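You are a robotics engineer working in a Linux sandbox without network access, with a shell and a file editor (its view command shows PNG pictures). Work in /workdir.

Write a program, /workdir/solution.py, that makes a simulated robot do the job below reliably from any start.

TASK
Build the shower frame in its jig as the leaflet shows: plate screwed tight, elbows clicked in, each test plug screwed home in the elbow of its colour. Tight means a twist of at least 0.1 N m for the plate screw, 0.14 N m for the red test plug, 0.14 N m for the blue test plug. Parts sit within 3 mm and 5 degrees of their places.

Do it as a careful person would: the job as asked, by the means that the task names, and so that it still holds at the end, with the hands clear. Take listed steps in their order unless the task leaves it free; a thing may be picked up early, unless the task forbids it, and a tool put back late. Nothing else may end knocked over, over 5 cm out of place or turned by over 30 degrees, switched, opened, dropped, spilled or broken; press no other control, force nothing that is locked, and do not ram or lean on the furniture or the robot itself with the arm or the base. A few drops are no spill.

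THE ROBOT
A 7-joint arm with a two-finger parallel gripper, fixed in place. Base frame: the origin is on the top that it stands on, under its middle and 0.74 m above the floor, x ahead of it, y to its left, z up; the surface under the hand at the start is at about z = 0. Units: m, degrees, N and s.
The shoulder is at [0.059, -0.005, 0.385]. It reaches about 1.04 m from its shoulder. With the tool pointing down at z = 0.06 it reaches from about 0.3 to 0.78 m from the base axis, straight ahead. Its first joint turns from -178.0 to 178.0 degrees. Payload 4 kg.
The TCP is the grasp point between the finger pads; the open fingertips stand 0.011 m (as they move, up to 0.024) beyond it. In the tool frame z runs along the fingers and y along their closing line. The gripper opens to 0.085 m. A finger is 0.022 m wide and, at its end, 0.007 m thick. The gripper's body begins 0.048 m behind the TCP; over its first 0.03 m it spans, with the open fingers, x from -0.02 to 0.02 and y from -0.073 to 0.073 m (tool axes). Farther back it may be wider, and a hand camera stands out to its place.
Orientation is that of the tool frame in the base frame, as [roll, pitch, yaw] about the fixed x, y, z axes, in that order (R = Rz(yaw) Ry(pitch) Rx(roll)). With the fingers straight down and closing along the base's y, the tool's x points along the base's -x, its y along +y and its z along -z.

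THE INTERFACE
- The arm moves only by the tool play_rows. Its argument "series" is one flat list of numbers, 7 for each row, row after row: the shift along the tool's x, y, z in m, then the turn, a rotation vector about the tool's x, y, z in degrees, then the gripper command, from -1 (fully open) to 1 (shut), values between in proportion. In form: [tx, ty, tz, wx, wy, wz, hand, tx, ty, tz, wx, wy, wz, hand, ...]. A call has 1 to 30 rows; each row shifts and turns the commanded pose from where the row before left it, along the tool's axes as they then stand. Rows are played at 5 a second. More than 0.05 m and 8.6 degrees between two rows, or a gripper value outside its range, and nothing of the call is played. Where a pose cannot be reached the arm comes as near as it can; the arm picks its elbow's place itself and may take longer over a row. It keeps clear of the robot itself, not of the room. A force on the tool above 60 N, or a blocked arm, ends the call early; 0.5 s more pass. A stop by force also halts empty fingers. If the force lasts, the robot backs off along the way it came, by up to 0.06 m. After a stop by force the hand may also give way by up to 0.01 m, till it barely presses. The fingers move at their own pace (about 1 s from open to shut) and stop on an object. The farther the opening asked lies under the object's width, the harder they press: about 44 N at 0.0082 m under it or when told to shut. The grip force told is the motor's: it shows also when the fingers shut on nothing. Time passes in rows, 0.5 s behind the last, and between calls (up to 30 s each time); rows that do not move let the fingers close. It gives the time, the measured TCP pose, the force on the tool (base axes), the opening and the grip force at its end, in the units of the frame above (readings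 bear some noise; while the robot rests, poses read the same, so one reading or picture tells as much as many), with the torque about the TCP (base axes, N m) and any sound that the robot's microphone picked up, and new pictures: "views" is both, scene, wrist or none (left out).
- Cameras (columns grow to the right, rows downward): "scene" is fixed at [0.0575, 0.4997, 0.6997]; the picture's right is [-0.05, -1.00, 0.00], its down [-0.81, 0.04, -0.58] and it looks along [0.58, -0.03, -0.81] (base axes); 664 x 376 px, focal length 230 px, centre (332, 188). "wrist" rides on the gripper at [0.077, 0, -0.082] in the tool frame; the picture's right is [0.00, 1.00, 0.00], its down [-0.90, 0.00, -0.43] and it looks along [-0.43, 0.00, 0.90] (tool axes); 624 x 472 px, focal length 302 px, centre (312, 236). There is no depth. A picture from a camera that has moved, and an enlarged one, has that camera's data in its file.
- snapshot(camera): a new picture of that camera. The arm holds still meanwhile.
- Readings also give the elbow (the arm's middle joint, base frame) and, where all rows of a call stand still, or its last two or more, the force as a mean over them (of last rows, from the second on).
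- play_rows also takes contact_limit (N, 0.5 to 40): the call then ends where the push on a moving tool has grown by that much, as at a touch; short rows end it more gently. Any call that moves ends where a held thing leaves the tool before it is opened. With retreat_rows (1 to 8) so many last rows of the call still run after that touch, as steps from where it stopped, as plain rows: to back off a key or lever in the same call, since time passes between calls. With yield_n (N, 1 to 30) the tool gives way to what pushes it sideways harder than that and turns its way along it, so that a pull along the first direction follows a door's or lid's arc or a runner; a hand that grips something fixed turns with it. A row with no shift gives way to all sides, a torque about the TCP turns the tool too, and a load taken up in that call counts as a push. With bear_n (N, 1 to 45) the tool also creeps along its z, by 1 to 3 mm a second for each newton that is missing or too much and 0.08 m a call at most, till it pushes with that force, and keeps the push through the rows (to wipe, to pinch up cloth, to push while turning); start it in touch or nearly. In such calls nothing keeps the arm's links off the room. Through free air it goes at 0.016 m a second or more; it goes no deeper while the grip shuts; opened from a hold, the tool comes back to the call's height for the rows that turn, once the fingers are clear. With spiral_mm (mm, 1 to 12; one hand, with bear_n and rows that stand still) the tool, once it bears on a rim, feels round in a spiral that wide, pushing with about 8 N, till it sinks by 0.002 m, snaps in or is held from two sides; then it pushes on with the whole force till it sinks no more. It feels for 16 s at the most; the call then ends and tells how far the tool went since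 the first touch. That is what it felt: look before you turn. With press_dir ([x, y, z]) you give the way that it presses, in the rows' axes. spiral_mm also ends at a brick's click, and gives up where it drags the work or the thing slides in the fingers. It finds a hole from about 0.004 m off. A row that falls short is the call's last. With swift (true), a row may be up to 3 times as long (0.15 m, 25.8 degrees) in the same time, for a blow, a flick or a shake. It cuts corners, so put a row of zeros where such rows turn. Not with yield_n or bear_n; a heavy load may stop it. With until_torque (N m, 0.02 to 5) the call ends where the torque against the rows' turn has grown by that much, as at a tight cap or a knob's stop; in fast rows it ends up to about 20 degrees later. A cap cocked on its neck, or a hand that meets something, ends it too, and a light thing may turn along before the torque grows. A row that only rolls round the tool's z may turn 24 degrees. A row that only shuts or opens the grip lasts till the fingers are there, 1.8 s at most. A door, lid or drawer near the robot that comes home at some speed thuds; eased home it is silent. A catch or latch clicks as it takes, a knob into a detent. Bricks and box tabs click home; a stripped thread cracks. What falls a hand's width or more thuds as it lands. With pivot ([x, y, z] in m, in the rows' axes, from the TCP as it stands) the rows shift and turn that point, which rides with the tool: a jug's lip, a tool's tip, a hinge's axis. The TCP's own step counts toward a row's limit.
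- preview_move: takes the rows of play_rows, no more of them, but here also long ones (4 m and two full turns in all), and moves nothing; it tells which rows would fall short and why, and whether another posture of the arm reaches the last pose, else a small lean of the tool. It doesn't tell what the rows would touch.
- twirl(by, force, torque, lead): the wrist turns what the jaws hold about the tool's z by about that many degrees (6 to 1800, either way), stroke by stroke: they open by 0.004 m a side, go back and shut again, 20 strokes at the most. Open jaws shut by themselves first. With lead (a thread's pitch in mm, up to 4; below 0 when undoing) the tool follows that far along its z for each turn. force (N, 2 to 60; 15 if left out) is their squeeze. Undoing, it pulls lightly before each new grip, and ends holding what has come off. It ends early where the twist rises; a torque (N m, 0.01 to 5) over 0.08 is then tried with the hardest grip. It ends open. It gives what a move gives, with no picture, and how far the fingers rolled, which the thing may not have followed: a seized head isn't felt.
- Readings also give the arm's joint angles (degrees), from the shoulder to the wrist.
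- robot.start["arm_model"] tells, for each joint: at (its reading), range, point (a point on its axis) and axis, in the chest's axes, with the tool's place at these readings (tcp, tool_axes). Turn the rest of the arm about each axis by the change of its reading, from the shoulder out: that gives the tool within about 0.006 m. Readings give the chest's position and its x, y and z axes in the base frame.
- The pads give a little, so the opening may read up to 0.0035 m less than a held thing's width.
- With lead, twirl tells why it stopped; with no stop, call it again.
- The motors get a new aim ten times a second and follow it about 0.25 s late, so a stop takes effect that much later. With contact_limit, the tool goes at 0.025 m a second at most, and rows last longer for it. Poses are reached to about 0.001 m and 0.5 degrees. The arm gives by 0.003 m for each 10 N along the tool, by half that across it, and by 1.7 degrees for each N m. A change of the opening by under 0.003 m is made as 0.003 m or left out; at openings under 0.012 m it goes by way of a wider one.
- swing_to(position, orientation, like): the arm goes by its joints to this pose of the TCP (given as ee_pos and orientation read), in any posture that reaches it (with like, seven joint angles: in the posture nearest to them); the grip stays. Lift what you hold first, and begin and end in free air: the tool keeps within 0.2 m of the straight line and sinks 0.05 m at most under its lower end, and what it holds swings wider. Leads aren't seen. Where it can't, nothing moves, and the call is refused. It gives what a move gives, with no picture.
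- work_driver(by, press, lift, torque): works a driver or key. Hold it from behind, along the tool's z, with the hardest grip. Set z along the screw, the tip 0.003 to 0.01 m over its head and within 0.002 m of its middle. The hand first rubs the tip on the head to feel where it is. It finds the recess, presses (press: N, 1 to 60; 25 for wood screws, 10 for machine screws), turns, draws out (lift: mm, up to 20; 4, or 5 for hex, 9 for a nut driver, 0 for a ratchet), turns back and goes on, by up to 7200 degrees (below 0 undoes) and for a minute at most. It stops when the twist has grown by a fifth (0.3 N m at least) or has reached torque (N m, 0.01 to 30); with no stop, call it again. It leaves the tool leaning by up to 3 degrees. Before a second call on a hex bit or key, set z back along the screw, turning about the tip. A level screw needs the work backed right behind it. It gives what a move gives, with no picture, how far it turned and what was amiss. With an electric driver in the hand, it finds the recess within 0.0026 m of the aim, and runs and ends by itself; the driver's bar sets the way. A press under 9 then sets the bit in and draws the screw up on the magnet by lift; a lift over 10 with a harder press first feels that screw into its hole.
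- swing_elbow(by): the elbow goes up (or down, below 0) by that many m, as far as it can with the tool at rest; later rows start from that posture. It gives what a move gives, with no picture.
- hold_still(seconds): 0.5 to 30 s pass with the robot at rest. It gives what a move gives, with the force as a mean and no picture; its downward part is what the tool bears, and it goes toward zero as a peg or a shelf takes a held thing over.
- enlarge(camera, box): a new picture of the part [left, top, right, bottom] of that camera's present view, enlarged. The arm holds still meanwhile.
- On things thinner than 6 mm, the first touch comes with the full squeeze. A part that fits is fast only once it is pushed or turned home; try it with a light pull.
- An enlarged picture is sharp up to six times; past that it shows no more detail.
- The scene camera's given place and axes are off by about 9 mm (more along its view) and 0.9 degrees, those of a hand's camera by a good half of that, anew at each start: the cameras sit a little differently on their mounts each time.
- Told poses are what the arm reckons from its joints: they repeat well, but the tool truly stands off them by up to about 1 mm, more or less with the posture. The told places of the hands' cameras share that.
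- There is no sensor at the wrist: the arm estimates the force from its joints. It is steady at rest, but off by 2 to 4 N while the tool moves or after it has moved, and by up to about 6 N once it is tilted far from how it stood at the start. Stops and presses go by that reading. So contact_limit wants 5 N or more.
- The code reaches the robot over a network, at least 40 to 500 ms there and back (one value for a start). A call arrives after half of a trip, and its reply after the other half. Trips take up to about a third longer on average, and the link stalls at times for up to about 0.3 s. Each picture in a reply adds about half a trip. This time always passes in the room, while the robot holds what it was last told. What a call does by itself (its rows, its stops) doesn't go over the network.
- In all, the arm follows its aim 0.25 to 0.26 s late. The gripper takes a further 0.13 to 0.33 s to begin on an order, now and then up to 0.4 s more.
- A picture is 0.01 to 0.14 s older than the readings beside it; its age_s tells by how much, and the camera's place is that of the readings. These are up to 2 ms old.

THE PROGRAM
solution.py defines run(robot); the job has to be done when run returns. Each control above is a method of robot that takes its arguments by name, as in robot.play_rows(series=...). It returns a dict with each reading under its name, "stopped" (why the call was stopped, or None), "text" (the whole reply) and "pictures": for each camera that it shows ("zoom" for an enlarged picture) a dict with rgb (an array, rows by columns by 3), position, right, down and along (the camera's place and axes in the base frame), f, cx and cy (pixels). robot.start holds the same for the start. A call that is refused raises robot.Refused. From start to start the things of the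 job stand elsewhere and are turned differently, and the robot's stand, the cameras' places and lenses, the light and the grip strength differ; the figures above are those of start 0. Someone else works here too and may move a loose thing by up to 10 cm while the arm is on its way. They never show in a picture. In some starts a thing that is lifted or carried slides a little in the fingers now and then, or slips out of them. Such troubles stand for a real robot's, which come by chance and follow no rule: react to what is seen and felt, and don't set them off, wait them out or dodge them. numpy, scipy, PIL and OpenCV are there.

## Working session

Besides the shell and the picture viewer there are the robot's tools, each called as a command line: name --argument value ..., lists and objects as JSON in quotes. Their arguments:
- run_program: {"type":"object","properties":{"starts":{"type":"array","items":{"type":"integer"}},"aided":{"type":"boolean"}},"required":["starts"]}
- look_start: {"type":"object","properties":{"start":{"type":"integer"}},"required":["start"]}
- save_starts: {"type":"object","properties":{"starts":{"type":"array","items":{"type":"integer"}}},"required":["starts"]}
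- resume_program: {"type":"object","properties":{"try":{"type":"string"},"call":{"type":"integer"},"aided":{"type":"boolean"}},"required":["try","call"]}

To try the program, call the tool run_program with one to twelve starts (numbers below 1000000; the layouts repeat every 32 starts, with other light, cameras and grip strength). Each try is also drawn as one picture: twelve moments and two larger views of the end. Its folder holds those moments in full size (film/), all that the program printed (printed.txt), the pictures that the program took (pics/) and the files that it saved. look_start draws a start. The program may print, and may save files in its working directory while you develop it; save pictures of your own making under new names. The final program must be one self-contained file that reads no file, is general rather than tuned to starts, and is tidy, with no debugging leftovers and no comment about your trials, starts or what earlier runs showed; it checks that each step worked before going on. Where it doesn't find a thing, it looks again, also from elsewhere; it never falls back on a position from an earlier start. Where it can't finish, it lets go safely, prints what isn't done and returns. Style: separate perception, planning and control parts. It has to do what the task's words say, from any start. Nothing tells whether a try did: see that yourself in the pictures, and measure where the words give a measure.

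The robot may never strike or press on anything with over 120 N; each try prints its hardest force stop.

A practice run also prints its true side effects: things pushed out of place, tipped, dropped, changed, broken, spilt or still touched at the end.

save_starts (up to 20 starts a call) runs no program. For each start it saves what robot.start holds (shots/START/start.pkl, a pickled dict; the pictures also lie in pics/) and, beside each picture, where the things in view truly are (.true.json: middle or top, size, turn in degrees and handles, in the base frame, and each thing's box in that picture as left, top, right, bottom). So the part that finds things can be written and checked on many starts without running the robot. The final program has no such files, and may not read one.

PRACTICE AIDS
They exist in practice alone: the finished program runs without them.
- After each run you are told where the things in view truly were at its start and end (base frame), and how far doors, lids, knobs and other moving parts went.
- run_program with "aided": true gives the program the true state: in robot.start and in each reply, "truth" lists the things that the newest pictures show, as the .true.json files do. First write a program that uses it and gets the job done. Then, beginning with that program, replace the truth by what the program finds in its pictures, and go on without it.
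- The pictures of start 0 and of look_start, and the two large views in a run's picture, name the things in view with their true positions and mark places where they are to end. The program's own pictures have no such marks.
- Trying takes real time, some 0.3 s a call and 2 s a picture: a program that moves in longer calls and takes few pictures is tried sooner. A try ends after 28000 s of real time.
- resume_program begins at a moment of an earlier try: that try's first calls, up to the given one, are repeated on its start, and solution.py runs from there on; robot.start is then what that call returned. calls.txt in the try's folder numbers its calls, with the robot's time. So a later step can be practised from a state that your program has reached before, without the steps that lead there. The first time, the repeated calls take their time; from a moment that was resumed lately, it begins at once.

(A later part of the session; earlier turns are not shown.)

```bash
cd /workdir && cat src/33_tumbled.py src/34_scene.py
```

```text
# -----------------------------------------------------------------------------
# Finding a thing that has tumbled: the room that its colours fill in all views
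# -----------------------------------------------------------------------------

COLOUR_TABLE = (18, 56, 48)


def colour_cells(rgb):
    """The cell of a coarse table of colours that each pixel falls in."""
    red, green, blue = np.moveaxis(np.log(rgb.astype(np.float32) + 8), -1, 0)
    parts = (green - 2) * 5, (red - green) * 16 + 20, (blue - green) * 16 + 24
    return np.ravel_multi_index([part.astype(int) for part in parts], COLOUR_TABLE, mode="clip")


def palette(cells):
    """How common each cell of the table of colours is among some pixels."""
    counts = np.bincount(cells, minlength=np.prod(COLOUR_TABLE)).reshape(COLOUR_TABLE)
    return ndimage.gaussian_filter(counts / max(len(cells), 1), (1.5, 1, 1)).ravel() + 1e-6


def colours_at(points, views, others):
    """The pixels on which some points fall, in all views that show them."""
    pixels = []
    for view in views:
        columns, rows = view.project(points[view.shows(points, others)])[0].round().astype(int).T
        pixels.append(view.rgb[rows, columns])
    return np.vstack(pixels)


def rings_swapped(pose, views, others):
    """Whether the views show the red ring where a plate at some pose would have its blue one."""
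    rings = [colours_at(apply(pose, Shape().circle((s * 75, 0, 7), 20.4).points), views, others) for s in SIDES]
    red, blue = (np.sum(ring[:, 0] - ring[:, 2].astype(float)) / max(len(ring), 1) for ring in rings)
    return red < blue


def backdrop(view, bodies, level, step):
    """For every step-th pixel, which body it should show (-1: the bench) and how deep that lies."""
    rows, columns = np.mgrid[:view.size[1]:step, :view.size[0]:step]
    rays, eye = view.rays(np.c_[columns.ravel(), rows.ravel()]) @ view.pose[:3, :3].T, view.pose[:3, 3]
    label, depth = np.full(len(rays), -1), (level - eye[2]) / rays[:, 2].clip(max=-1e-3)
    for number, (shape, pose) in enumerate(bodies):
        entry = shape.entry(apply(inv(pose), eye), rays @ pose[:3, :3])
        label[entry < depth] = number
        depth = np.minimum(depth, entry)
    return label.reshape(rows.shape), depth.reshape(rows.shape) * (view.open_pixels()[::step, ::step] > 0)


class Hull:
    """For each cell of the room round a point, how well the views agree that a thing's colours fill it."""

    STEP = 3

    def __init__(self, views, colours, bodies, level, centre, span, cell=4 * MM):
        self.cell = cell
        self.low = np.r_[np.subtract(centre, span), level - 2 * self.cell]
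        self.counts = np.r_[[round(2 * span / self.cell)] * 2, round(0.176 / self.cell)]
        backdrops = [backdrop(view, bodies, level, self.STEP) for view in views]
        seen = np.array([colour_cells(view.rgb[::self.STEP, ::self.STEP]) for view in views])
        labels, depths = (np.array(part) for part in zip(*backdrops))
        votes = np.zeros(seen.shape, np.float32)
        for label in np.unique(labels):
            here = (labels == label) & (depths > 0)
            votes[here] = np.log(colours / palette(seen[here]))[seen[here]].clip(-4, 1.5) / 1.5

        def filling(cells):
            total, count = 0, 0
            for view, vote, depth in zip(views, votes, depths):
                pixels, distance = view.project(cells)
                at = pixels[:, ::-1].T / self.STEP
                free = distance < ndimage.map_coordinates(depth, at, order=0) + cell
                total, count = total + ndimage.map_coordinates(vote, at, order=1) * free, count + free
            fill = np.where(cells[:, 2] < level, -3, total / np.maximum(count, 2) - 0.3 * (count < 2))
            for shape, pose in bodies:
                local = apply(inv(pose), cells)
                inside = np.all((local > shape.bounds[0]) & (local < shape.bounds[1]), axis=1)
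                inside[inside] = shape.distance(local[inside]) < -MM
                fill[inside] = -3
            return fill

        count = np.prod(self.counts)
        self.fill = np.concatenate([filling(self.places(part)) for part in np.array_split(np.arange(count), 20)])

    def places(self, numbers):
        return self.low + (np.transpose(np.unravel_index(numbers, self.counts)) + 0.5) * self.cell

    def likeliest(self, shape, allowed=None):
        """The cells that a shape most likely fills, the best first. Among allowed(cells), low ones are preferred."""
        volume = np.prod(np.ptp(shape.bounds, axis=0)) / self.cell ** 3
        smooth = ndimage.gaussian_filter(self.fill.reshape(self.counts).clip(-0.3), np.clip(volume ** (1 / 3) / 8, 1, 2))
        if allowed:
            smooth -= 2 * self.cell * np.arange(self.counts[2])
            smooth[~allowed(self.places(np.arange(0, smooth.size, self.counts[2]))).reshape(self.counts[:2])] = -3
        return self.places(np.argsort(-smooth.ravel())[:int(volume) + 20])

    def fill_at(self, points):
        index = np.moveaxis(((points - self.low) / self.cell).astype(np.int32), -1, 0)
        return self.fill[np.ravel_multi_index(index, self.counts, mode="clip")].mean(-1)

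    def score(self, points, rotations, middles):
        """How well a cloud of points fits at many poses; what lies lower counts a little more."""
        return self.fill_at(points @ rotations.transpose(0, 2, 1) + middles[:, None]) - 4 * middles[:, 2]

    def poses(self, shape):
        """A likely pose for each side that the shape may lie on, and for each of these the other way round."""
        random, middle = np.random.default_rng(0), shape.filling.mean(0)
        points = shape.filling - middle
        sizes = np.array([np.delete(points, axis, 1).std(0).max() for axis in range(3)])
        likely = self.likeliest(shape)
        filled = likely[np.argsort(-self.fill_at(likely[:, None]))[:len(likely) // 6]]
        length = np.linalg.eigh(np.cov(filled.T))[1][:, 2]
        inclines = Rotation.from_rotvec(random.random((12000, 1)).round() * np.cross(unit(length * (1, 1, 0) + 1e-9), length))
        for up in (EZ, EY, -EY, -EZ) + (EX, -EX) * bool(sizes.max() < 2 * sizes.min()):
            headings = random.uniform(-180, 180, 12000)
            rotations = (inclines * Rotation.from_euler("z", headings[:, None], degrees=True)).as_matrix() @ stood_on(up)[:3, :3]
            middles = random.choice(likely, len(headings)) + random.normal(0, 6 * MM, (len(headings), 3))
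            scores = np.concatenate([self.score(points[:80], rotations[i:i + 1000], middles[i:i + 1000])
                                     for i in range(0, len(headings), 1000)])
            for side in SIDES:
                best = np.argmax(scores - 9 * (side * wrap(headings - headings[scores.argmax()] + 90) < 0))
                rotation, place = rotations[best], middles[best]
                for spread in np.geomspace(8 * MM, 1.5 * MM, 16):
                    steps = random.normal(0, spread, (200, 6)) * (random.random((200, 6)) < 0.5)
                    steps[0] = 0
                    turned = rotation @ Rotation.from_rotvec(0.4 * steps[:, 3:] / sizes).as_matrix()
                    best = self.score(points, turned, place + steps[:, :3]).argmax()
                    rotation, place = turned[best], place + steps[best, :3]
                pose = shift(*(place - rotation @ middle))
                pose[:3, :3] = rotation
                yield pose


class Thing:
    """Something on the bench, with its pose as last seen."""

    def __init__(self, name, shape, pattern=None, yaws=(0,), slack=(8, 6, 3), spins=(0,), sure=0.38):
        self.name, self.shape, self.pattern, self.yaws, self.spins = name, shape, pattern, yaws, spins
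        self.sure = sure
        self.slack = (slack[0] * MM, slack[1] * MM, 0, 0, 0, slack[2])
        self.pose = self.marks = self.colours = None
        self.size = float(np.ptp(shape.bounds, axis=0).max())
        self.lost = self.riding = False

    @property
    def middle(self):
        return apply(self.pose, np.mean(self.shape.bounds, axis=0))


class Scene:
    """Where the jig, the kit and the things round them are."""

    def __init__(self):
        def board(name, shape, x, y, z, step):
            return Thing(name, shape, wood_pattern(x, y, z), range(-90, 90, step), (12, 7, step + 1))

        self.level, self.bench_colour = 0.0, None
        self.room, self.pedestal = room_shape(), pedestal_shape()
        self.jig = board("jig", jig_shape(), 128, 182, 15, 3)
        self.stand = board("screw stand", stand_shape(), 40, 18, 15, 8)
        self.leaflet = Thing("leaflet", leaflet_shape(), leaflet_pattern(), range(-90, 90, 2), (8, 20, 2))
        self.driver = Thing("screwdriver", driver_shape(), driver_pattern(), range(0, 360, 4), (3, 5, 6), (0, 180), 0.25)
        self.clip_noggin = board("clip noggin", with_clips(noggin_shape()), 170, 22.5, 32, 2)
        self.drilled_noggin = board("drilled noggin", with_inserts(noggin_shape()), 170, 22.5, 32, 2)
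        self.clip_noggin.marks, self.drilled_noggin.marks = with_clips(Shape()), with_inserts(Shape())
        self.studs = [board(f"{which} stud", stud_shape(), 110, 19, 55, 3) for which in ("first", "second")]
        self.plate = Thing("mixer plate", with_rings(plate_shape()), plate_pattern(), range(0, 360, 2), (5, 5, 3))
        self.plate.marks = with_rings(Shape())
        self.elbows = {colour: Thing(f"{colour} elbow", elbow_shape(), elbow_pattern(colour), range(0, 360, 3))
                       for colour in COLOURS}
        self.plugs = {colour: Thing(f"{colour} test plug", plug_shape(), plug_pattern(colour), slack=(6, 6, 14),
                                    spins=range(0, 180, 20)) for colour in COLOURS}
        self.screws = [Thing(f"{which} plate screw", screw_shape()) for which in ("first", "second")]
        self.things = [self.jig, self.leaflet, self.drilled_noggin, self.clip_noggin, *self.studs, self.stand,
                       self.plate, *self.elbows.values(), *self.plugs.values(), self.driver, *self.screws]

    def bodies(self, *without):
        """The (shape, pose) pairs of what stands on the bench."""
        return [(self.pedestal, np.eye(4))] + [(thing.shape, thing.pose) for thing in self.things
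                                               if thing.pose is not None and not thing.riding and thing not in without]

    def loose_near(self, thing, distance):
        """The other things that lie loose on the bench within a distance of one, the nearest first; no screws."""
        def away(other):
            return other.shape.distance(apply(inv(other.pose), [thing.middle]))[0]

        return sorted((other for other in self.things
                       if other not in (thing, self.jig, self.leaflet, *self.screws) and other.pose is not None
                       and not other.riding and away(other) < distance
                       and apply(other.pose, other.shape.probes)[:, 2].min() < self.level + 8 * MM), key=away)

    def chart(self, views, centre=(0.3, 0.05), span=(0.65, 0.9), height=0.0):
        chart = Chart(views, self.level + height, np.subtract(centre, span), np.add(centre, span))
        self.bench_colour = chart.balance(self.bench_colour)
        return chart

    def on_bench(self, spots, margin=0.0):
        """Which spots lie on the bench, and not under the robot's own foot."""
        if self.jig.pose is None:
            return np.linalg.norm(spots, axis=1) < 0.6
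        x, y, _ = apply(inv(self.jig.pose), np.insert(spots, 2, 0, axis=1)).T
        return ((x > margin - 0.4) & (x < 0.41 - margin) & (np.abs(y) < 0.66 - margin)
                & (self.pedestal.distance(np.insert(spots, 2, 0.05, axis=1)) > 0.015))

    def vacant(self, spots, *without, margin=0.0):
        """Which spots lie on the bench and under none of the known things."""
        vacant = self.on_bench(spots, margin)
        for shape, pose in self.bodies(*without)[1:]:
            local = apply(inv(pose), np.insert(spots, 2, 0, axis=1))[:, :2]
            vacant &= np.any((local < shape.bounds[0][:2]) | (local > shape.bounds[1][:2]), axis=1)
        return vacant

    def merit(self, thing, found, views):
        """How well a fit shows. A part's marks count for or against it, where they would be in sight."""
        if not thing.marks:
            return found.merit
        bodies = [*self.bodies(thing), (thing.shape, found.pose)]
        marks = fit(thing.marks, found.pose, views, np.zeros(6), bodies)
        support = 0 if thing is self.plate and rings_swapped(found.pose, views, bodies) else marks.support
        return found.merit + 0.6 * (support - 0.33) * min(1, marks.count / 170)

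    def search(self, chart, thing, sure=0.0):
        """Looks for a thing on a chart and keeps the pose at which its edges show best."""
        matches = chart.match(thing.pattern, thing.yaws, lambda spots: self.vacant(spots, thing), 4)
        others = self.bodies(thing)
        fits = [fit(thing.shape, pose @ turn(EZ, spin), chart.views, thing.slack, others)
                for score, pose in matches if score > 0.6 * matches[0][0] for spin in thing.spins]
        fits = [found for found in fits if found.merit > thing.sure and self.merit(thing, found, chart.views) > sure]
        if thing.marks:
            fits = [fit(thing.marks, found.pose, chart.views, np.zeros(6), others) for found in fits]
            fits = [found for found in fits if found.support > 0.3]
        thing.pose = max(fits, key=lambda found: found.support).pose if fits else None
        if thing.pose is not None and thing.colours is None:
            thing.colours = palette(colour_cells(colours_at(apply(thing.pose, thing.shape.filling), chart.views, others)))
        return thing.pose is not None

    def guess(self, views, thing, centre, span, misses):
        """About where round a point the views show a thing's colours, away from where it was missed twice."""
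        def allowed(cells):
            tries = sum(np.linalg.norm((cells - miss)[:, :2], axis=1) < 0.1 for miss in misses)
            return self.on_bench(cells[:, :2]) & (tries < 2)

        cells = Hull(views, thing.colours, self.bodies(thing), self.level, centre, span, span / 50).likeliest(thing.shape, allowed)
        return cells[np.linalg.norm(cells - cells[0], axis=1) < thing.size].mean(0)

    def search_anyhow(self, views, thing, centre, span):
        """Looks round a point for a thing that may lie on any side, and on top of other things."""
        on_foot = [thing.pose] if self.search(self.chart(views, centre, span + np.full(2, 0.1)), thing) else []
        for height in LEDGES[1:]:
            chart = self.chart(views, centre, span + np.full(2, 0.1), height)
            on_foot += [pose for _, pose in chart.match(thing.pattern, thing.yaws, self.on_bench, 1)]
        if self.search_from(views, thing, on_foot, 0.7):
            return True
        hull = Hull(views, thing.colours, self.bodies(thing), self.level, centre, span)
        return self.search_from(views, thing, [*on_foot, *hull.poses(thing.shape)], thing.sure + 0.2,
                                lambda pose: 0.28 * hull.fill_at(apply(pose, thing.shape.filling)))

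    def search_from(self, views, thing, poses, sure, bonus=lambda pose: 0):
        """Fits a thing freely, starting from each of some rough poses, and keeps the best if that is good enough."""
        others, middle = self.bodies(thing), thing.shape.filling.mean(0)
        levers = np.linalg.norm(np.cross(np.eye(3)[:, None], thing.shape.probes - middle), axis=2).max(1)
        slack = np.r_[8 * MM, 8 * MM, 8 * MM, np.minimum(20, np.degrees(8 * MM / levers))]

        def settled(pose, scale, effort):
            return fit(thing.shape, pose, views, scale * slack, others, pose @ shift(*middle), effort=effort)

        def is_apart(pose):
            return all(np.mean(shape.distance(apply(inv(place) @ pose, thing.shape.filling)) < 0) < 0.3 for shape, place in others)

        rough = [settled(pose, 1, 120000) for pose in poses if is_apart(pose)]
        rough = sorted(rough, key=lambda found: self.merit(thing, found, views))[-3:]
        fits = [settled(settled(found.pose, 0.6, 120000).pose, 0.2, 9000) for found in rough]
        merits = [self.merit(thing, found, views) + bonus(found.pose) for found in fits]
        thing.pose = fits[np.argmax(merits)].pose if fits and max(merits) > sure else None
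        return thing.pose is not None

    def bears(self, points):
        """Which points lie on free bench or on top of a known thing, with room for a screw."""
        def inside(rise, *without):
            return np.any([shape.distance(apply(inv(pose), points + rise * EZ)) < 0 for shape, pose in self.bodies(*without)], axis=0)

        free = self.vacant(points[:, :2]) & (self.pedestal.distance(points + 0.07 * EZ) > 0.02)
        return np.where(points[:, 2] < self.level + 2 * MM, free, inside(-2 * MM, self.leaflet, self.driver, *self.plugs.values()) & ~inside(6 * MM))

    def hides(self, point, eye, *without):
        """Whether a point lies behind one of the known things, apart from those that it belongs to."""
        return any(shape.distance(local[:1])[0] > 2 * MM and shape.hides(local[1], local[:1])[0]
                   for shape, pose in self.bodies(*without) for local in [apply(inv(pose), [point, eye])])

    def specks(self, chart):
        """Spots on a chart at which a screw may lie, the likeliest first."""
        points = chart.specks(self.bodies())
        return list(points[self.bears(points)])

    def ground(self, point):
        """Where a thing that falls from a point comes down."""
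        return point - EZ * min(point[2] - self.level, *(shape.entry(apply(inv(pose), point), -pose[2:3, :3])[0]
                                                         for shape, pose in self.bodies(*self.screws)))

    def search_screw(self, screw, point, views):
        """Looks near a point for a screw that lies there, or stands in a hole, on its tip or on its head."""
        others, point = self.bodies(screw), self.ground(point + 6 * MM * EZ)
        starts = [(lying_screw(*point, yaw) @ shift(z=5 * MM), (0, 0, 0, 11)) for yaw in range(0, 360, 20)]
        starts += [(shift(*point) @ pose, (2 * MM, 0, 0, 0))
                   for pose in (shift(z=7 * MM), shift(z=16 * MM), shift(z=4 * MM) @ turn(EY, 180))]
        fits = [fit(screw.shape, pose, views, (14 * MM, 14 * MM, *slack), others, shift(*point), effort=25000)
                for pose, slack in starts]
        fits = [found for found in fits if found.merit > screw.sure
                and all(shape.distance(apply(inv(pose) @ found.pose, [2 * MM * EZ]))[0] > 0 for shape, pose in others)]
        screw.pose = max(fits, key=lambda found: found.merit).pose if fits else None
        return screw.pose is not None
```

```bash
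cd /workdir && cat src/40_planning.py
```

```text
# =============================================================================
# Planning: what the arm can reach, what the hand would hit, and ways between poses
# =============================================================================

FULL_OPENING = 0.085


def paced(poses, step):
    """Rows along a chain of poses that start and end gently, at most step metres each."""
    costs = [1e-9]
    for a, b in zip(poses, poses[1:]):
        distance, angle = gap(a, b)
        rolled = angle_between(a[:3, 2], b[:3, 2]) < 0.05 and distance < 0.01 * MM
        costs.append(max(distance / step, angle / (16 if rolled else min(8, 300 * step)), 1e-9))
    marks = np.cumsum(costs)
    count = int(np.ceil(marks[-1] + 2))
    speed = np.minimum(1, np.minimum(np.arange(count) + 1, count - np.arange(count)) / 3)
    rows = []
    for mark in np.cumsum(speed) / speed.sum() * marks[-1]:
        i = int(np.clip(np.searchsorted(marks, mark), 1, len(poses) - 1))
        rows.append(blend(poses[i - 1], poses[i], np.clip(1 - (marks[i] - mark) / costs[i], 0, 1)))
    return rows


class Reach:
    """The arm as two links between the shoulder and the wrist, and the hand beyond that."""

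    def __init__(self, start):
        model = start["arm_model"]
        points = np.array(model["point"]) + start["chest position"]
        self.shoulder = np.r_[points[0, :2], points[1, 2]]
        self.upper = np.linalg.norm(points[3] - points[1])
        self.fore = np.linalg.norm(points[5] - points[3])
        self.hand = np.linalg.norm(np.array(model["tcp"]) - model["point"][5])

    def azimuth(self, point):
        return heading(point - self.shoulder)

    def polar(self, radius, azimuth, height, roll=0.0, lean=(0.0, 0.0)):
        """A pose as the first joint sees it. The hand points down, but for a lean round the radius and across it."""
        return (flat(*self.shoulder[:2], height, azimuth) @ twist([radius, 0, 0, *np.radians(lean), 0])
                @ tool_down((0, 0, 0), roll))

    def at_radius(self, pose, radius):
        outward = (pose[:3, 3] - self.shoulder) * (1, 1, 0)
        return shift(*(radius * unit(outward) - outward)) @ pose

    def pose_of(self, joints):
        """About the pose of the tool at some joint angles."""
        pose = shift(*self.shoulder) @ turn(EZ, joints[0])
        for length, bend, spin in zip((self.upper, self.fore, self.hand), joints[1::2], joints[2::2]):
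            pose = pose @ turn(EY, bend) @ shift(z=length) @ turn(EZ, -spin)
        return pose @ turn(EZ, 180)

    def posture(self, pose, like=None):
        """About the joint angles for a pose with the elbow up, and the places of elbow and wrist; None out of reach.

        The wrist has two ways to stand: it takes the one nearer to like, or else the one farther from its ends.
        """
        wrist = pose[:3, 3] - self.hand * pose[:3, 2]
        offset = wrist - self.shoulder
        span = np.linalg.norm(offset)
        cosine = (span ** 2 - self.upper ** 2 - self.fore ** 2) / (2 * self.upper * self.fore)
        if not np.cos(np.radians(142)) < cosine < np.cos(np.radians(16)):
            return None
        fold = np.arccos(cosine)
        lean = np.arccos(offset[2] / span) - np.arctan2(self.fore * np.sin(fold), self.upper + self.fore * cosine)
        upper = turn(EZ, heading(offset)) @ turn(EY, np.degrees(lean))
        hand = inv(upper @ turn(EY, np.degrees(fold))) @ pose @ turn(EZ, 180)
        side, bend = heading(hand[:3, 2]), np.degrees(np.arccos(np.clip(hand[2, 2], -1, 1)))
        roll = heading((turn(EY, -bend) @ turn(EZ, -side) @ hand)[:3, 0])
        ways = wrap(np.array([(-side, bend, -roll), (180 - side, -bend, 180 - roll)]))
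        way = ways[np.abs(ways - (0 if like is None else like[4:])).max(1).argmin()]
        joints = np.r_[heading(offset), np.degrees(lean), 0, np.degrees(fold), way]
        return joints, self.shoulder + self.upper * upper[:3, 2], wrist

    def carry_on(self, joints, poses):
        """The joint angles to which some come as the tool goes along a chain of poses."""
        for pose in sampled(poses)[1:]:
            joints = self.posture(pose, joints)[0]
        return joints

    def sweep(self, a, b):
        """The poses that the tool passes as the joints go evenly from one set of angles to another."""
        return [self.pose_of(joints) for joints in np.linspace(a, b, 2 + int(np.abs(b - a) @ (4, 4, 2, 3, 2, 2, 1) / 12))]

    def detours(self, a, b):
        """Chains of joint angles from one set to another: by way of other radii, or with the arm drawn up."""
        for radius in (0.42, 0.34, 0.5):
            stops = [self.posture(self.at_radius(self.pose_of(end), radius), end) for end in (a, b)]
            if all(stops):
                yield [a, stops[0][0], stops[1][0], b]
        for lean in (12, 0, -12):
            yield [a, *(np.r_[self.azimuth(self.pose_of(end)[:3, 3]), lean, 0, 134, end[4], np.clip(end[5], -25, 25), end[6]]
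                        for end in (a, b)), b]

    def hops(self, a, b):
        """Joint angles at which to pause between two sets, so that the tool neither sags nor swings wide."""
        points = np.array([pose[:3, 3] for pose in self.sweep(a, b)])
        if (np.linalg.norm(points - np.linspace(points[0], points[-1], len(points)), axis=1).max() < 0.12
                and points[:, 2].min() > points[[0, -1], 2].min() - 0.03):
            return [b]
        return self.hops(a, (a + b) / 2) + self.hops((a + b) / 2, b)

    def strain(self, pose, leeway=0):
        """How awkward a pose is: about 0 if easy, 1 if near a limit, infinite if past one by over leeway degrees."""
        posture = self.posture(pose)
        if posture is None:
            return np.inf
        azimuth, _, _, fold, side, bend, roll = posture[0]
        winding = max(abs(wrap(side + roll)), abs(side), abs(roll))
        if max(winding - 160, abs(bend) - 108, -150 - azimuth, azimuth - 115) > leeway:
            return np.inf
        return float(ramp(winding, 90, 160) ** 2 * 3 + ramp(fold, 135, 142) + ramp(fold, 40, 16)
                     + ramp(abs(bend), 85, 108) + ramp(abs(np.sin(np.radians(side)) * bend), 25, 80)
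                     + 2 * ramp(abs(azimuth + 10), 85, 125))


def distance_between(shape, pose, other, other_pose, horizon):
    """About the gap between two shapes, or the horizon if it is wider than that."""
    nearest = horizon
    for a, b, relative in ((shape, other, inv(other_pose) @ pose), (other, shape, inv(pose) @ other_pose)):
        points = apply(relative, a.probes)
        low, high = b.bounds
        if np.any(points.min(0) > high + horizon) or np.any(points.max(0) < low - horizon):
            return horizon
        points = points[np.all((points > low - horizon) & (points < high + horizon), axis=1)]
        if len(points):
            nearest = min(nearest, b.distance(points).min())
    return nearest


class Planner:
    """Chooses grasps, places to look from and ways, among the things of the scene."""

    HORIZON, SWING_ROOM, NO_CLIMB = 0.025, 0.02, 0.005

    def __init__(self, reach, scene):
        self.reach, self.scene = reach, scene
        self.failed, self.rolled = [], collections.Counter()

    def clearance(self, tool, opening, load=None, ignore=(), bench=True):
        """The least gap from the hand, its load and the forearm to all that isn't ignored."""
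        scene, posture = self.scene, self.reach.posture(tool)
        if posture is None:
            return -np.inf
        moving = [(hand_shape(round(opening, 3), True), tool)]
        if load:
            moving.append((load.thing.shape, tool @ load.hold))
        standing = scene.bodies(*ignore, load and load.thing)
        if scene.jig.pose is not None:
            standing.append((scene.room, scene.jig.pose))
        gaps = [distance_between(*a, *b, self.HORIZON) for a in moving for b in standing]
        forearm = np.linspace(posture[1], posture[2], 6)
        gaps += [(shape.distance(apply(inv(pose), forearm)) - np.linspace(swing, 0.06, 6)).min() for shape, pose in standing
                 for other, swing in ((scene.room, 0.12), (scene.leaflet.shape, 0.06)) if shape is other]
        if bench:
            gaps += [apply(pose, shape.probes)[:, 2].min() - scene.level for shape, pose in moving]
        return min(gaps)

    def is_free(self, poses, margin, *state, **options):
        return (all(np.isfinite(self.reach.strain(pose, 6)) for pose in poses[1:])
                and all(self.clearance(pose, *state, **options) >= margin for pose in poses))

    def cruising_height(self, tool, opening, load):
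        """The height of the TCP at which the hand and its load pass over anything loose on the bench."""
        lowest = apply(tool, hand_shape(round(opening, 3), True).probes)[:, 2].min()
        if load:
            lowest = min(lowest, apply(tool @ load.hold, load.thing.shape.probes)[:, 2].min())
        return self.scene.level + 0.085 + tool[2, 3] - lowest

    def climb(self, pose, height, *state):
        """A chain of poses from a pose up to a height and into the clear, if need be out from under something."""
        top = shift(z=max(0, height - pose[2, 3])) @ pose
        margin = min(self.clearance(pose, *state) - 1 * MM, 3 * MM)
        outward = unit(pose[:3, 3] * (1, 1, 0))
        for aside in (0, 0.02, 0.04, 0.07, -0.03, -0.06, -0.1):
            for first in ((0.005, 0.025, height) if aside else (0,)):
                low = shift(z=min(first, top[2, 3] - pose[2, 3])) @ pose
                chain = [pose, low, shift(*(aside * outward)) @ low, shift(*(aside * outward)) @ top]
                if self.clearance(chain[-1], *state) > 8 * MM and self.is_free(sampled(chain), margin, *state):
                    return chain
        return None

    def route(self, start, joints, goal, *state):
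        """A free way for the hand: a chain of poses up, joint angles to swing through, and a chain of poses on.

        Swings are less exact than rows, so a narrow way is given as poses throughout.
        """
        reach = self.reach
        floor = max(self.cruising_height(pose, *state) for pose in (start, goal))
        margin = min(0.015, *(self.clearance(pose, *state) - 1 * MM for pose in (start, goal)))
        if np.all(np.less(gap(start, goal), (0.06, 20))) and self.goes_straight(joints, start, goal, margin, *state):
            return [start], [], [start, goal]
        narrow, needed = None, 4 * MM
        for rise, direct in sorted(itertools.product((0, 0.02, 0.04, 0.07, 0.1, 0.15, 0.22), (True, False)),
                                   key=lambda option: option[0] - 0.11 * option[1]):
            up, down = self.climb(start, floor + rise, *state), self.climb(goal, floor + rise, *state)
            if up is None or down is None or reach.posture(goal) is None:
                continue
            ends = (reach.carry_on(joints, up) if gap(up[0], up[-1])[0] > self.NO_CLIMB else joints,
                    reach.carry_on(reach.posture(goal)[0], down))
            for stops in [ends] if direct else reach.detours(*ends):
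                arcs = [reach.sweep(a, b) for a, b in zip(stops, stops[1:])]
                drift = np.linspace((up[-1] - arcs[0][0])[:3, 3], 0, len(arcs[0]))
                arc = [shift(*off) @ pose for off, pose in zip(drift, arcs[0])] + sum(arcs[1:], [])
                room = self.room_along(arc, needed, *state)
                if room >= self.SWING_ROOM:
                    return up, [hop for a, b in zip(stops, stops[1:]) for hop in reach.hops(a, b)], down[::-1]
                if room >= needed:
                    narrow, needed = (up, [], up[-1:] + arc[1:-1] + down[::-1]), min(room + 4 * MM, self.SWING_ROOM)
            if narrow is None and not direct and self.goes_straight(ends[0], up[-1], down[-1], needed, *state):
                narrow = up, [], up[-1:] + down[::-1]
        if narrow is None:
            raise NoWay("found no free way for the hand")
        return narrow

    def goes_straight(self, joints, start, goal, margin, *state):
        """Whether the straight way between two poses is free and doesn't wind the wrist up."""
        return (self.is_free(sampled([start, goal]), margin, *state)
                and np.abs(self.reach.carry_on(joints, [start, goal])[4:]).max() < 160)

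    def room_along(self, poses, needed, *state):
        """The least clearance along a way at cruising height; 0 if it sinks under that or lacks what is needed."""
        if any(pose[2, 3] < self.cruising_height(pose, *state) - 0.015 for pose in poses):
            return 0
        gaps = list(itertools.takewhile(lambda room: room >= needed, (self.clearance(pose, *state) for pose in poses)))
        return min(gaps) if len(gaps) == len(poses) else 0

    def viewpoints(self, point, distance, near, mount):
        """Poses from which the camera sees a point from above: first those nearest to a given pose, last those farther off."""
        options = []
        azimuth = self.reach.azimuth(point)
        leans = ((0, 0), (0, -20), (0, 20), (0, -40), (24, 0), (-24, 0))
        for roll, lean, back in itertools.product(range(-120, 121, 30), leans, (0, 0.06)):
            tool = self.reach.polar(0.4, azimuth, 0, roll, lean)
            tool[:3, 3] = point - tool[:3, :3] @ (mount[:3, 3] + (distance + back) * turn(EY, -17)[:3, 2])
            cost = self.effort(tool) + np.hypot(*lean) / 25 + gap(near, tool)[1] / 120 + 100 * back
            cost += 12 * (np.isfinite(cost) and self.scene.hides(point + 3 * MM * EZ, apply(tool, mount[:3, 3])))
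            options.append((cost, len(options), tool))
        return (tool for cost, _, tool in sorted(options)
                if np.isfinite(cost) and self.clearance(tool, FULL_OPENING) > 0.015)

    def effort(self, tool):
        """How awkward it is to work at a pose and to rise from it; more so where the like has failed before."""
        if tool[2, 2] > -0.28:
            return np.inf
        failures = sum(gap(tool, other)[0] < 8 * MM and np.abs(np.diag(inv(other) @ tool)[:3]).min() > 0.985
                       for other in self.failed)
        return max(self.reach.strain(tool), min(3, 0.5 * self.reach.strain(shift(z=0.08) @ tool))) + 2 * failures

    def choose(self, thing, grasps, seats, limit=np.inf):
        """The easiest grasp with which a thing can be taken and put on one of its seats: (grasp, seat, opening)."""
        options = []
        for grasp in grasps:
            cost = grasp.cost + self.effort(grasp.on(thing))
            if cost < limit:
                options += [(cost + self.effort(seat @ grasp.tool), len(options) + i, grasp, seat)
                            for i, seat in enumerate(seats)]
        best, rooms = None, {}
        for cost, _, grasp, seat in sorted(options):
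            if cost >= limit:
                break
            for spare in grasp.spares:
                opening = min(grasp.width + 2 * spare, FULL_OPENING)
                if (id(grasp), spare) not in rooms:
                    rooms[id(grasp), spare] = self.room_for(thing, grasp.on(thing), grasp.width, opening)
                room = rooms[id(grasp), spare]
                if room > 0.7 * MM:
                    room = min(room, self.room_for(thing, seat @ grasp.tool, grasp.width, min(opening, grasp.width + 8 * MM)))
                total = cost + 3 * ramp(min(room, spare), 5 * MM, 0) ** 2
                if room > 0.7 * MM and total < limit:
                    best, limit = (grasp, seat, opening), total
        return best

    def release(self, thing, grasp):
        """How to let a thing go so that it ends as upright as may be: a cost, its pose over z = 0, and which way ends up."""
        shape, back, sides = thing.shape, -grasp.tool[:3, 2], grasp.tool[:3, :2].T
        leans = np.radians(np.arange(0, 73, 6))[:, None, None]
        across = unit(np.vstack([sides, -sides, EZ - back * back[2] + 1e-4 * sides[1]]))
        ups = (np.cos(leans) * back + np.sin(leans) * across).reshape(-1, 3)
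        ups = np.vstack([ups, EZ]) if angle_between(back, EZ) < 72 else ups
        ups = thing.pose[2:3, :3] if thing in self.scene.screws else ups
        doubt = 0.15 + 0.25 * np.abs(ups @ sides[1])[:, None]
        ends = shape.toppled(unit(ups + doubt * unit(back - ups * (ups @ back)[:, None] + 1e-6)))
        hand = apply(grasp.tool, hand_shape(round(min(grasp.width + 10 * MM, FULL_OPENING), 3), True).probes)
        feet = (shape.probes @ ups.T).min(0)
        falls = np.maximum(0, feet - (hand @ ups.T).min(0))
        left, tips, leaning = (np.degrees(np.arccos(cosine.clip(-1, 1))) for cosine in (ends[:, 2], (ends * ups).sum(1), ups @ back))
        costs = ((left > 15) * (2 + left / 12) + tips / 25 + falls / 0.01 + ((ups @ shape.filling.mean(0) - feet) / 0.036) ** 2
                 + (leaning / 50) ** 2 + 3 * (ups @ sides[1]) ** 2)
        best = costs.argmin()
        return costs[best], shift(z=falls[best] - feet[best]) @ stood_on(ups[best]), ends[best]

    def rightings(self, thing, up):
        """The best few grasps with which to go on righting a thing that lies on the bench with a direction upward."""
        foot, options = (thing.shape.probes @ up).min(), []
        for grasp in tumbled_grasps(thing.name):
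            lean = angle_between(up, -grasp.tool[:3, 2])
            if lean < 52 and (apply(grasp.tool, hand_shape(round(grasp.width, 3), True).probes) @ up).min() > foot:
                options.append((self.release(thing, grasp)[0] + grasp.cost + (lean / 50) ** 2, len(options), grasp))
        return [grasp for cost, _, grasp in sorted(options)[:8] if cost < min(options)[0] + 2]

    def places_to_release(self, thing, grasp):
        """Poses over free bench at which to let a thing go, so that it ends on its foot or can be righted from there."""
        _, released, up = self.release(thing, grasp)
        needs = [[grasp]]
        if angle_between(up, EZ) > 15 and thing not in self.scene.screws:
            rested = stood_on(released[:3, :3] @ up) @ released
            rested[:2, 3] += (apply(released, thing.shape.filling) - apply(rested, thing.shape.filling)).mean(0)[:2]
            rested[2, 3] -= apply(rested, thing.shape.probes)[:, 2].min()
            needs.append([then._replace(tool=inv(released) @ rested @ then.tool) for then in self.rightings(thing, up)])
        return self.clear_spots(thing, released, [grasps for grasps in needs if grasps], thing.middle)

    def way_to_clear(self, thing):
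        """Grasps with which a badly lying part can be taken to free bench and the places for it there, or None."""
        def kind(grasp):
            return thing.name, grasp.width, *thing.pose[2, :3].round()

        options = []
        for grasp in tumbled_grasps(thing.name):
            tool = grasp.on(thing)
            if tool[2, 2] < -0.55 and np.isfinite(self.effort(tool)):
                cost = self.release(thing, grasp)[0] + grasp.cost + self.effort(tool) + 2 * (1 + tool[2, 2])
                options.append((cost + 2 * self.rolled[kind(grasp)], len(options), grasp))
        for room, (_, _, grasp) in itertools.product((2.5 * MM, 1.2 * MM, 0.7 * MM), sorted(options)):
            tool = grasp.on(thing)
            for spare in grasp.spares:
                opening = min(grasp.width + 2 * spare, FULL_OPENING)
                if self.straddles(thing, tool, grasp.width, opening) and self.room_for(thing, tool, grasp.width, opening) > room:
                    grasp = grasp._replace(spares=[spare])
                    spots = self.places_to_release(thing, grasp)
                    if spots:
                        self.rolled[kind(grasp)] += 1
                        return [grasp], spots
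                    break
        return None

    def way_to_turn(self, screw, need, near):
        """Grasps with which a screw can be laid near a point so that another grasp takes it, and the places, or None."""
        way = lying_screw_grasps(), self.clear_spots(screw, lying_screw(0, 0, 0, 0), [[need]], near)
        return way if self.choose(screw, *way) else None

    def straddles(self, thing, tool, width, opening):
        """Whether the hand gets round a thing, over the bench, and closes on it with nothing but the pads."""
        hands = [(hand_shape(round(wide, 3), True), shift(*rise * way_out(tool)) @ tool)
                 for rise, wide in ((0, width + 4 * MM), (0, opening), (0.012, opening), (0.03, opening))]
        return all(apply(pose, hand.probes)[:, 2].min() > self.scene.level - MM
                   and distance_between(hand, pose, thing.shape, thing.pose, 5 * MM) > MM for hand, pose in hands)

    def way_to_drag(self, thing):
        """Where to press on a hemmed-in part with the shut fingers, and a slide that gains room round it."""
        def gaps(slide):
            pose = shift(*slide + 3 * MM * EZ) @ thing.pose
            return np.array([distance_between(thing.shape, pose, *body, 0.04) for body in self.scene.bodies(thing)])

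        def crowding(slide):
            return ((1 - gaps(slide).clip(0) / 0.04) ** 2).sum() + 2 * np.linalg.norm(slide)

        inside = apply(thing.pose, thing.shape.filling)
        over = inside[np.linalg.norm((inside - inside.mean(0))[:, :2], axis=1).argmin()] + 0.2 * EZ
        top = over - EZ * thing.shape.entry(apply(inv(thing.pose), over), -thing.pose[2:3, :3])[0]
        tip = shift(z=fingertip(0))
        tools = [shift(*top) @ touch.tool @ tip @ turn(EX, side) @ shift(x * MM, y * MM) @ inv(tip)
                 for side in (0, 18, -18, 36, -36) for x, y in ((0, 0), (0, 4), (0, -4), (9, 0), (-9, 0))
                 for touch in pinches([(0, 0, 0, yaw, 0) for yaw in range(0, 180, 30)], 0, LEANS)]
        tools = (tool for tool in sorted(tools, key=lambda tool: round(self.effort(tool) + 10 * tool[2, 2], 1))
                 if distance_between(hand_shape(0, True), shift(z=6 * MM) @ tool, thing.shape, thing.pose, 5 * MM) > 2 * MM
                 and self.is_free([shift(z=0.03) @ tool, tool], 2 * MM, 0, ignore=[thing], bench=False))
        tools = list(itertools.islice(tools, 100))
        slides = [apply(turn(EZ, angle), length * EX) for length in (0.02, 0.04, 0.07, 0.11) for angle in range(0, 360, 15)]
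        least, limit = np.minimum(gaps(0 * EX), 3 * MM) - MM, max(crowding(0 * EX), 0.05)
        for cost, slide in sorted((crowding(slide), tuple(slide)) for slide in slides):
            way = sampled([np.eye(4), shift(*slide)])
            if (cost < limit and self.scene.on_bench(apply(way[-1], inside)[:, :2], 0.02).all()
                    and all(np.all(gaps(step[:3, 3]) > least) for step in way)):
                for tool in tools:
                    if self.is_free([step @ tool for step in way], 2 * MM, 0, ignore=[thing], bench=False):
                        return tool, way[-1]
        raise NoWay(f"found no way to take the {thing.name}")

    def clear_spots(self, thing, resting, needs, near):
        """Places on free bench for a thing in its resting pose, close to it and a point.

        Each of the needs is a list of grasps, of which one has to be possible there.
        """
        def has_room(pose, grasp, room):
            tool, opening = pose @ grasp.tool, min(grasp.width + 0.02, FULL_OPENING)
            return self.effort(tool) < 0.08 / room and self.room_for(thing, tool, grasp.width, opening) > 0.6 * room

        scene, options = self.scene, []
        resting = shift(*-apply(resting, thing.shape.filling.mean(0))[:2]) @ resting
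        spots = np.array([thing.middle] + [apply(turn(EZ, azimuth), (radius, 0, 0)) + self.reach.shoulder
                                           for radius in np.arange(0.28, 0.66, 0.06)
                                           for azimuth in np.arange(-100, 100, 3.2 / radius)])[:, :2]
        for spot, yaw in itertools.product(spots[scene.vacant(spots, thing, margin=0.05)], range(0, 360, 30)):
            pose = flat(*spot, scene.level, self.reach.azimuth(np.r_[spot, 0]) + yaw) @ resting
            if scene.vacant(apply(pose, thing.shape.filling)[:, :2], thing, margin=0.04).all():
                way = np.linalg.norm(pose[:3, 3] - thing.middle) + np.linalg.norm(pose[:3, 3] - near)
                effort = sum(min(self.effort(pose @ grasp.tool) for grasp in grasps[:3]) for grasps in needs)
                options.append((2 * way + effort, len(options), pose))
        for room in (0.035, 0.02, 0.008):
            free = (pose for cost, _, pose in sorted(options) if cost < 0.16 / room
                    and all(distance_between(thing.shape, pose, *body, room) >= room for body in scene.bodies(thing))
                    and all(any(has_room(pose, grasp, room) for grasp in grasps) for grasps in needs))
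            free = list(itertools.islice(free, 6))
            if free:
                break
        return free

    def room_for(self, thing, tool, width, opening):
        """The least gap round the fingers as they come down to a pose and close.

        They may touch what a screw lies on, but nothing else may be between them.
        """
        if apply(tool, hand_shape(round(width, 3), True).probes)[:, 2].min() < self.scene.level - 2.5 * MM:
            return -np.inf
        states = [(0, opening), (0, width), (0.015, opening), (0.04, opening), (0.08, opening)]
        if thing in self.scene.screws and angle_between(thing.pose[:3, 2], EZ) > 30:
            tool = shift(z=4 * MM * (thing.middle[2] > self.scene.level + 0.012)) @ tool
            states.append((0, width / 3))
        return min(self.clearance(shift(*rise * way_out(tool)) @ tool, wide, ignore=[thing], bench=False) for rise, wide in states)


def sampled(chain):
    """Poses close enough together along a chain to check it for collisions."""
    poses = chain[:1]
    for a, b in zip(chain, chain[1:]):
        count = int(np.ceil(max(gap(a, b)[0] / 0.015, gap(a, b)[1] / 5) - 1e-6))
        poses += [blend(a, b, (i + 1) / count) for i in range(count)]
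    return poses
```

```bash
cd /workdir && cat src/42_grasps.py src/50_control.py
```

```text
Load = collections.namedtuple("Load", "thing hold width")


class Grasp(collections.namedtuple("Grasp", "tool width spares cost rough askew", defaults=[False, np.eye(4)])):
    """The tool's pose in a thing's axes. The hand may come askew to that; closing then tips the thing into line."""

    def on(self, thing):
        return thing.pose @ self.tool @ self.askew


def pinches(spots, width, leans=(0,), spares=(10, 6, 3.5)):
    """Grasps in a thing's axes that close across it. A spot is (x, y, z of the fingertips, yaw, cost)."""
    grasps = []
    for (x, y, z, yaw, cost), flip, lean in itertools.product(spots, (0, 180), leans):
        sine = np.sin(np.radians(lean))
        tips = flat(x * MM, y * MM, z * MM, yaw + flip) @ shift(-9 * MM * sine, 0, 8 * MM * abs(sine))
        tool = tips @ turn(EY, lean) @ tool_down((0, 0, fingertip(width * MM)), 0)
        grasps.append(Grasp(tool, width * MM, [spare * MM for spare in spares], cost + abs(lean) / 25))
    return grasps


def or_askew(grasps):
    """The grasps, and the same with the hand tipped sideways, away from something that stands close by."""
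    def tipped(grasp, degrees):
        tips = shift(z=fingertip(grasp.width) - 6 * MM)
        return grasp._replace(askew=tips @ turn(EX, degrees) @ inv(tips), cost=grasp.cost + abs(degrees) / 4,
                              spares=[grasp.spares[-1] + abs(degrees) / 8 * MM])

    return grasps + [tipped(grasp, degrees) for grasp in grasps for degrees in (7, -7, 13, -13)]


LEANS = (0, 12, -12, 24, -24, 36, -36)


def stud_grasps():
    return or_askew(pinches([(0, 0, 38, 0, 0), (0, 0, 46, 0, 0.7)], 38, LEANS))


def noggin_grasps(shape):
    """Only those in which the cameras keep clear of the noggin itself."""
    spots = [(x, 0, z, 0, abs(x) / 20 + (z - 7) / 16) for x in (0, 20, -20, 40, -40) for z in (7, 18)]
    return [grasp for grasp in or_askew(pinches(spots, 45, (0, 12, -12))) + pinches(spots, 45, (24, -24))
            if distance_between(hand_shape(0.049, True), grasp.tool, shape, np.eye(4), 5 * MM) > MM]


def plate_grasps():
    across = pinches([(0, 0, 4, 0, 0), (15, 0, 4, 0, 0.5), (-15, 0, 4, 0, 0.5)], 52, LEANS, (8, 4, 2.5))
    flanges = pinches([(0, 24.9, 5, 0, 1), (0, -24.9, 5, 0, 1.3)], 2.2, LEANS, (8, 6))
    return across + flanges


def slanted_screw_grasps():
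    """The pads' lower corners take a lying screw's head, so that the shank stands out well before the tips."""
    grasps, depth = [], 3 * MM
    for slant, cost in ((50, 0), (46, 0.4), (42, 1)):
        sine, cosine = np.sin(np.radians(slant)), np.cos(np.radians(slant))
        aside = 11 * MM + (depth * cosine - 5.6 * MM) / sine
        tool = (shift(z=1.7 * MM) @ turn(EY, slant - 79) @ tool_down((0, 0, 0), 180)
                @ shift(aside, 0, depth - fingertip(11 * MM)))
        grasps.append(Grasp(tool, 11 * MM, (5 * MM, 3 * MM), cost))
    return grasps


def upright_screw_grasps():
    return pinches([(0, 0, -2.7, 90, 0)], 11, spares=(4, 3))


def lying_screw_grasps():
    """From above: across the head, or else roughly, closing in any direction on whatever comes between the pads."""
    grasps = pinches([(x, 0, -5.4, 0, abs(x - 1.5) / 10) for x in (1.5, -5, 8)], 11, (0, 15, -15, 30, -30), (5, 3, 2))
    for yaw, aside in itertools.product(range(15, 180, 15), (0, -3, 3, -6, 6, -8.5, 8.5, -10.5, 10.5)):
        sine, cosine = np.sin(np.radians(yaw)), np.cos(np.radians(yaw))
        outline = np.array([(4, 4), (4, -4), (0, 5.4), (0, -5.4), (-16, 2.5), (-16, -2.5)]) @ (-sine, cosine)
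        along, across = np.mean([outline.min(), outline.max()]), aside - 4 * cosine
        spot = across * cosine - along * sine, across * sine + along * cosine, -5.4, yaw, 1.5 + (aside / 8) ** 2
        grasps += [grasp._replace(rough=True) for grasp in pinches([spot], np.ptp(outline), (0, 10, -10, 20, -20), (4, 2))]
    return [grasp._replace(tool=turn(EY, -79) @ grasp.tool) for grasp in grasps]


def elbow_grasps():
    return pinches([(90, 0, 4, 0, 0), (72, 0, 4, 0, 0.5), (50, 0, 4, 0, 1)], 15, LEANS)


def plug_grasps():
    return pinches([(0, 0, 18, 0, 0)], 9.6, LEANS) + pinches([(0, 0, 13, 90, 0.3)], 33.4, LEANS, (7, 4))


def all_round(centre, axis, width, depths, cost=0.0):
    """Grasps that close along an axis through a centre, from all sides, the fingertips at depths beyond it."""
    across = shift(*np.multiply(centre, MM)) @ inv(stood_on(np.array(axis, float))) @ turn(EX, 90)
    return [Grasp(frame @ turn(EY, side) @ shift(z=depth * MM - fingertip(width * MM)), width * MM,
                  (8 * MM, 4 * MM), cost + (depths[0] - depth) / 12) for side in range(0, 360, 15) for depth in depths
            for frame in (across, across @ turn(EX, 180))]


@functools.cache
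def tumbled_grasps(name):
    """Grasps for a part that may lie on any side."""
    def round_part(centre, axis, width, depths, cost=0.0):
        return [grasp for angle in range(0, 180, 20)
                for grasp in all_round(centre, turn(axis, angle)[:3, :3] @ EY, width, depths, cost)]

    if "stud" in name:
        return (all_round((0, 0, 31), EY, 38, (4, -6, -16)) + all_round((0, 0, 31.5), EZ, 63, (8, 0, -7))
                + [grasp for y in (0, -8, 8) for grasp in all_round((0, y, 55), EX, 74, (-2, -5), 0.5)])
    if "noggin" in name:
        return ([grasp for x in (0, -25, 25, -70, 70) for axis, width in ((EY, 45), (EZ, 32))
                 for grasp in all_round((x, 0, 16), axis, width, (6, -1, -7), abs(x) / 25)]
                + [grasp for x, y in itertools.product((-162.2, 162.2), (0, -11, 11))
                   for grasp in all_round((x, y, 8), EX, 15.6, (6, 2, -2), 2)])
    if "plate" in name:
        return all_round((0, 0, 10), EY, 52, (6, 0)) + [
            grasp for y in (-24.9, 24.9)
            for grasp in all_round((0, y, 11), EY, 2.2, (6, 2), 0.5) + all_round((0, y, 9.5), EZ, 19, (12, 6), 1)]
    if "elbow" in name:
        return ([grasp for x in (90, 60, 120) for grasp in round_part((x, 0, 14), EX, 15, (8, 4), abs(x - 90) / 40)]
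                + round_part((0, 0, 30), EZ, 27.6, (6, 0), 1.5))
    return (all_round((0, 0, 28), EY, 9.6, (8, 2, -4)) + all_round((0, 0, 27), EX, 33.4, (8, 2))
            + round_part((0, 0, 14.4), EZ, 32, (8, 3), 0.5) + round_part((0, 0, -1), EZ, 20.6, (6, 2), 1.5)
            + all_round((0, 0, 18.5), EZ, 37, (8, 2, -2), 1))


# =============================================================================
# Control: the arm, the fingers and the hand's camera
# =============================================================================

class Arm:
    """Turns poses into rows and keeps the newest readings."""

    def __init__(self, robot):
        self.robot = robot
        self.order, self.heard = -1.0, []
        self._note(robot.start)
        self.aim = self.pose

    def follow(self, poses, rest=0, wary=True, **options):
        """Plays a row for each pose and then still rows. Tells whether the arm got through."""
        poses = list(poses)
        poses += (poses[-1:] or [self.aim]) * rest
        for first in range(0, len(poses), 30):
            series, chain = [], [self.aim]
            for pose in poses[first:first + 30]:
                step = inv(self.aim) @ pose
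                along, about = step[:3, 3].round(4), np.degrees(rotvec(step)).round(2)
                self.aim = self.aim @ twist([*along, *np.radians(about)])
                series += [*along, *about, self.order]
                chain.append(self.aim)
            self._note(self.robot.play_rows(series=[float(v) for v in series], **options))
            if wary and "leant on" in self.reply["text"]:
                self.aim = nearest_on(chain, self.pose)
                passed = np.argmin([np.dot(gap(pose, self.aim), (1, MM)) for pose in chain])
                self.follow(paced([self.aim, *chain[passed::-1]], 0.03), wary=False)
                raise Trouble("the arm touched something and has backed off")
            distance, angle = gap(self.aim, self.pose)
            if self.stopped or distance > 8 * MM or angle > 3:
                self.aim = self.pose if "measured one" in (self.stopped or "") else nearest_on(chain, self.pose)
                return False
        return True

    def move(self, goal, step=0.04, rest=0, **options):
        """Goes to a pose in a straight line."""
        return self.follow(paced([self.aim, goal], step), rest, **options)

    def swing(self, goal, joints):
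        """Goes to a pose by the joints, into the posture nearest to the given one. Tells whether it got there."""
        angles = Rotation.from_matrix(goal[:3, :3]).as_euler("xyz", degrees=True)
        self.call("swing_to", position=goal[:3, 3].tolist(), orientation=angles.tolist(), like=joints.tolist())
        if self.stopped or gap(goal, self.pose)[0] > 8 * MM:
            return False
        self.aim = goal
        return True

    def roll(self, degrees, rate=22.5, rest=0, **options):
        """Turns the hand about its fingers, clockwise as seen from behind, by rate degrees a row at most."""
        count = max(1, int(np.ceil(abs(degrees) / rate)))
        return self.follow([self.aim @ turn(EZ, degrees * (i + 1) / count) for i in range(count)], rest, **options)

    def bear(self, force):
        """Pushes along the fingers with a force for a moment."""
        self.call("play_rows", series=[0, 0, 0, 0, 0, 0, self.order] * 7, bear_n=force)

    def trust_readings(self):
        """At rest in free air, draws the reckoned aim towards the pose that is read."""
        share = np.clip(gap(self.aim, self.pose)[0] / (1.5 * MM), 0.25, 0.9)
        position = blend(self.aim, self.pose, share)[:3, 3]
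        self.aim = blend(self.aim, self.pose, 0.3)
        self.aim[:3, 3] = position

    def settle(self, goal):
        """Goes to a pose in free air, a second time if it lands beside it."""
        for _ in range(3):
            self.move(goal, 0.008, rest=1)
            self.trust_readings()
            if np.hypot(*(goal - self.pose)[:2, 3]) < 0.7 * MM:
                return

    def grip(self, opening):
        order = float(np.clip(1 - 2 * opening / FULL_OPENING, -1, 1))
        if order != self.order or abs(opening - self.opening) > 2 * MM:
            self.order = order
            self.follow([], rest=1)

    def call(self, control, **arguments):
        """Uses a control that moves the arm by itself."""
        self._note(getattr(self.robot, control)(**arguments))
        self.aim = self.pose

    def picture(self, box=None):
        reply = self.robot.snapshot(camera="wrist") if box is None else self.robot.enlarge(camera="wrist", box=box)
        self._listen(reply)
        return reply["pictures"]["wrist" if box is None else "zoom"]

    def _listen(self, reply):
        self.heard += re.findall("[a-z]+", str(reply.get("heard", "")))

    def _note(self, reply):
        self.reply = reply
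        self.pose = shift(*reply["ee_pos"])
        self.pose[:3, :3] = Rotation.from_euler("xyz", reply["orientation"], degrees=True).as_matrix()
        self.opening, self.joints = reply["gripper_width"], np.array(reply["joint angles"], float)
        self.force = np.array(reply.get("mean force", reply["force"]))
        self.stopped = reply.get("stopped")
        self._listen(reply)


def nearest_on(chain, pose):
    """Where on a chain of commanded poses the arm has stopped, or its own pose if that is far off."""
    options = [blend(a, b, share) for a, b in zip(chain, chain[1:]) for share in np.linspace(0, 1, 9)]
    best = min(options, key=lambda option: np.dot(gap(option, pose), (1, MM)))
    return best if np.dot(gap(best, pose), (1, MM)) < 5 * MM else pose
```

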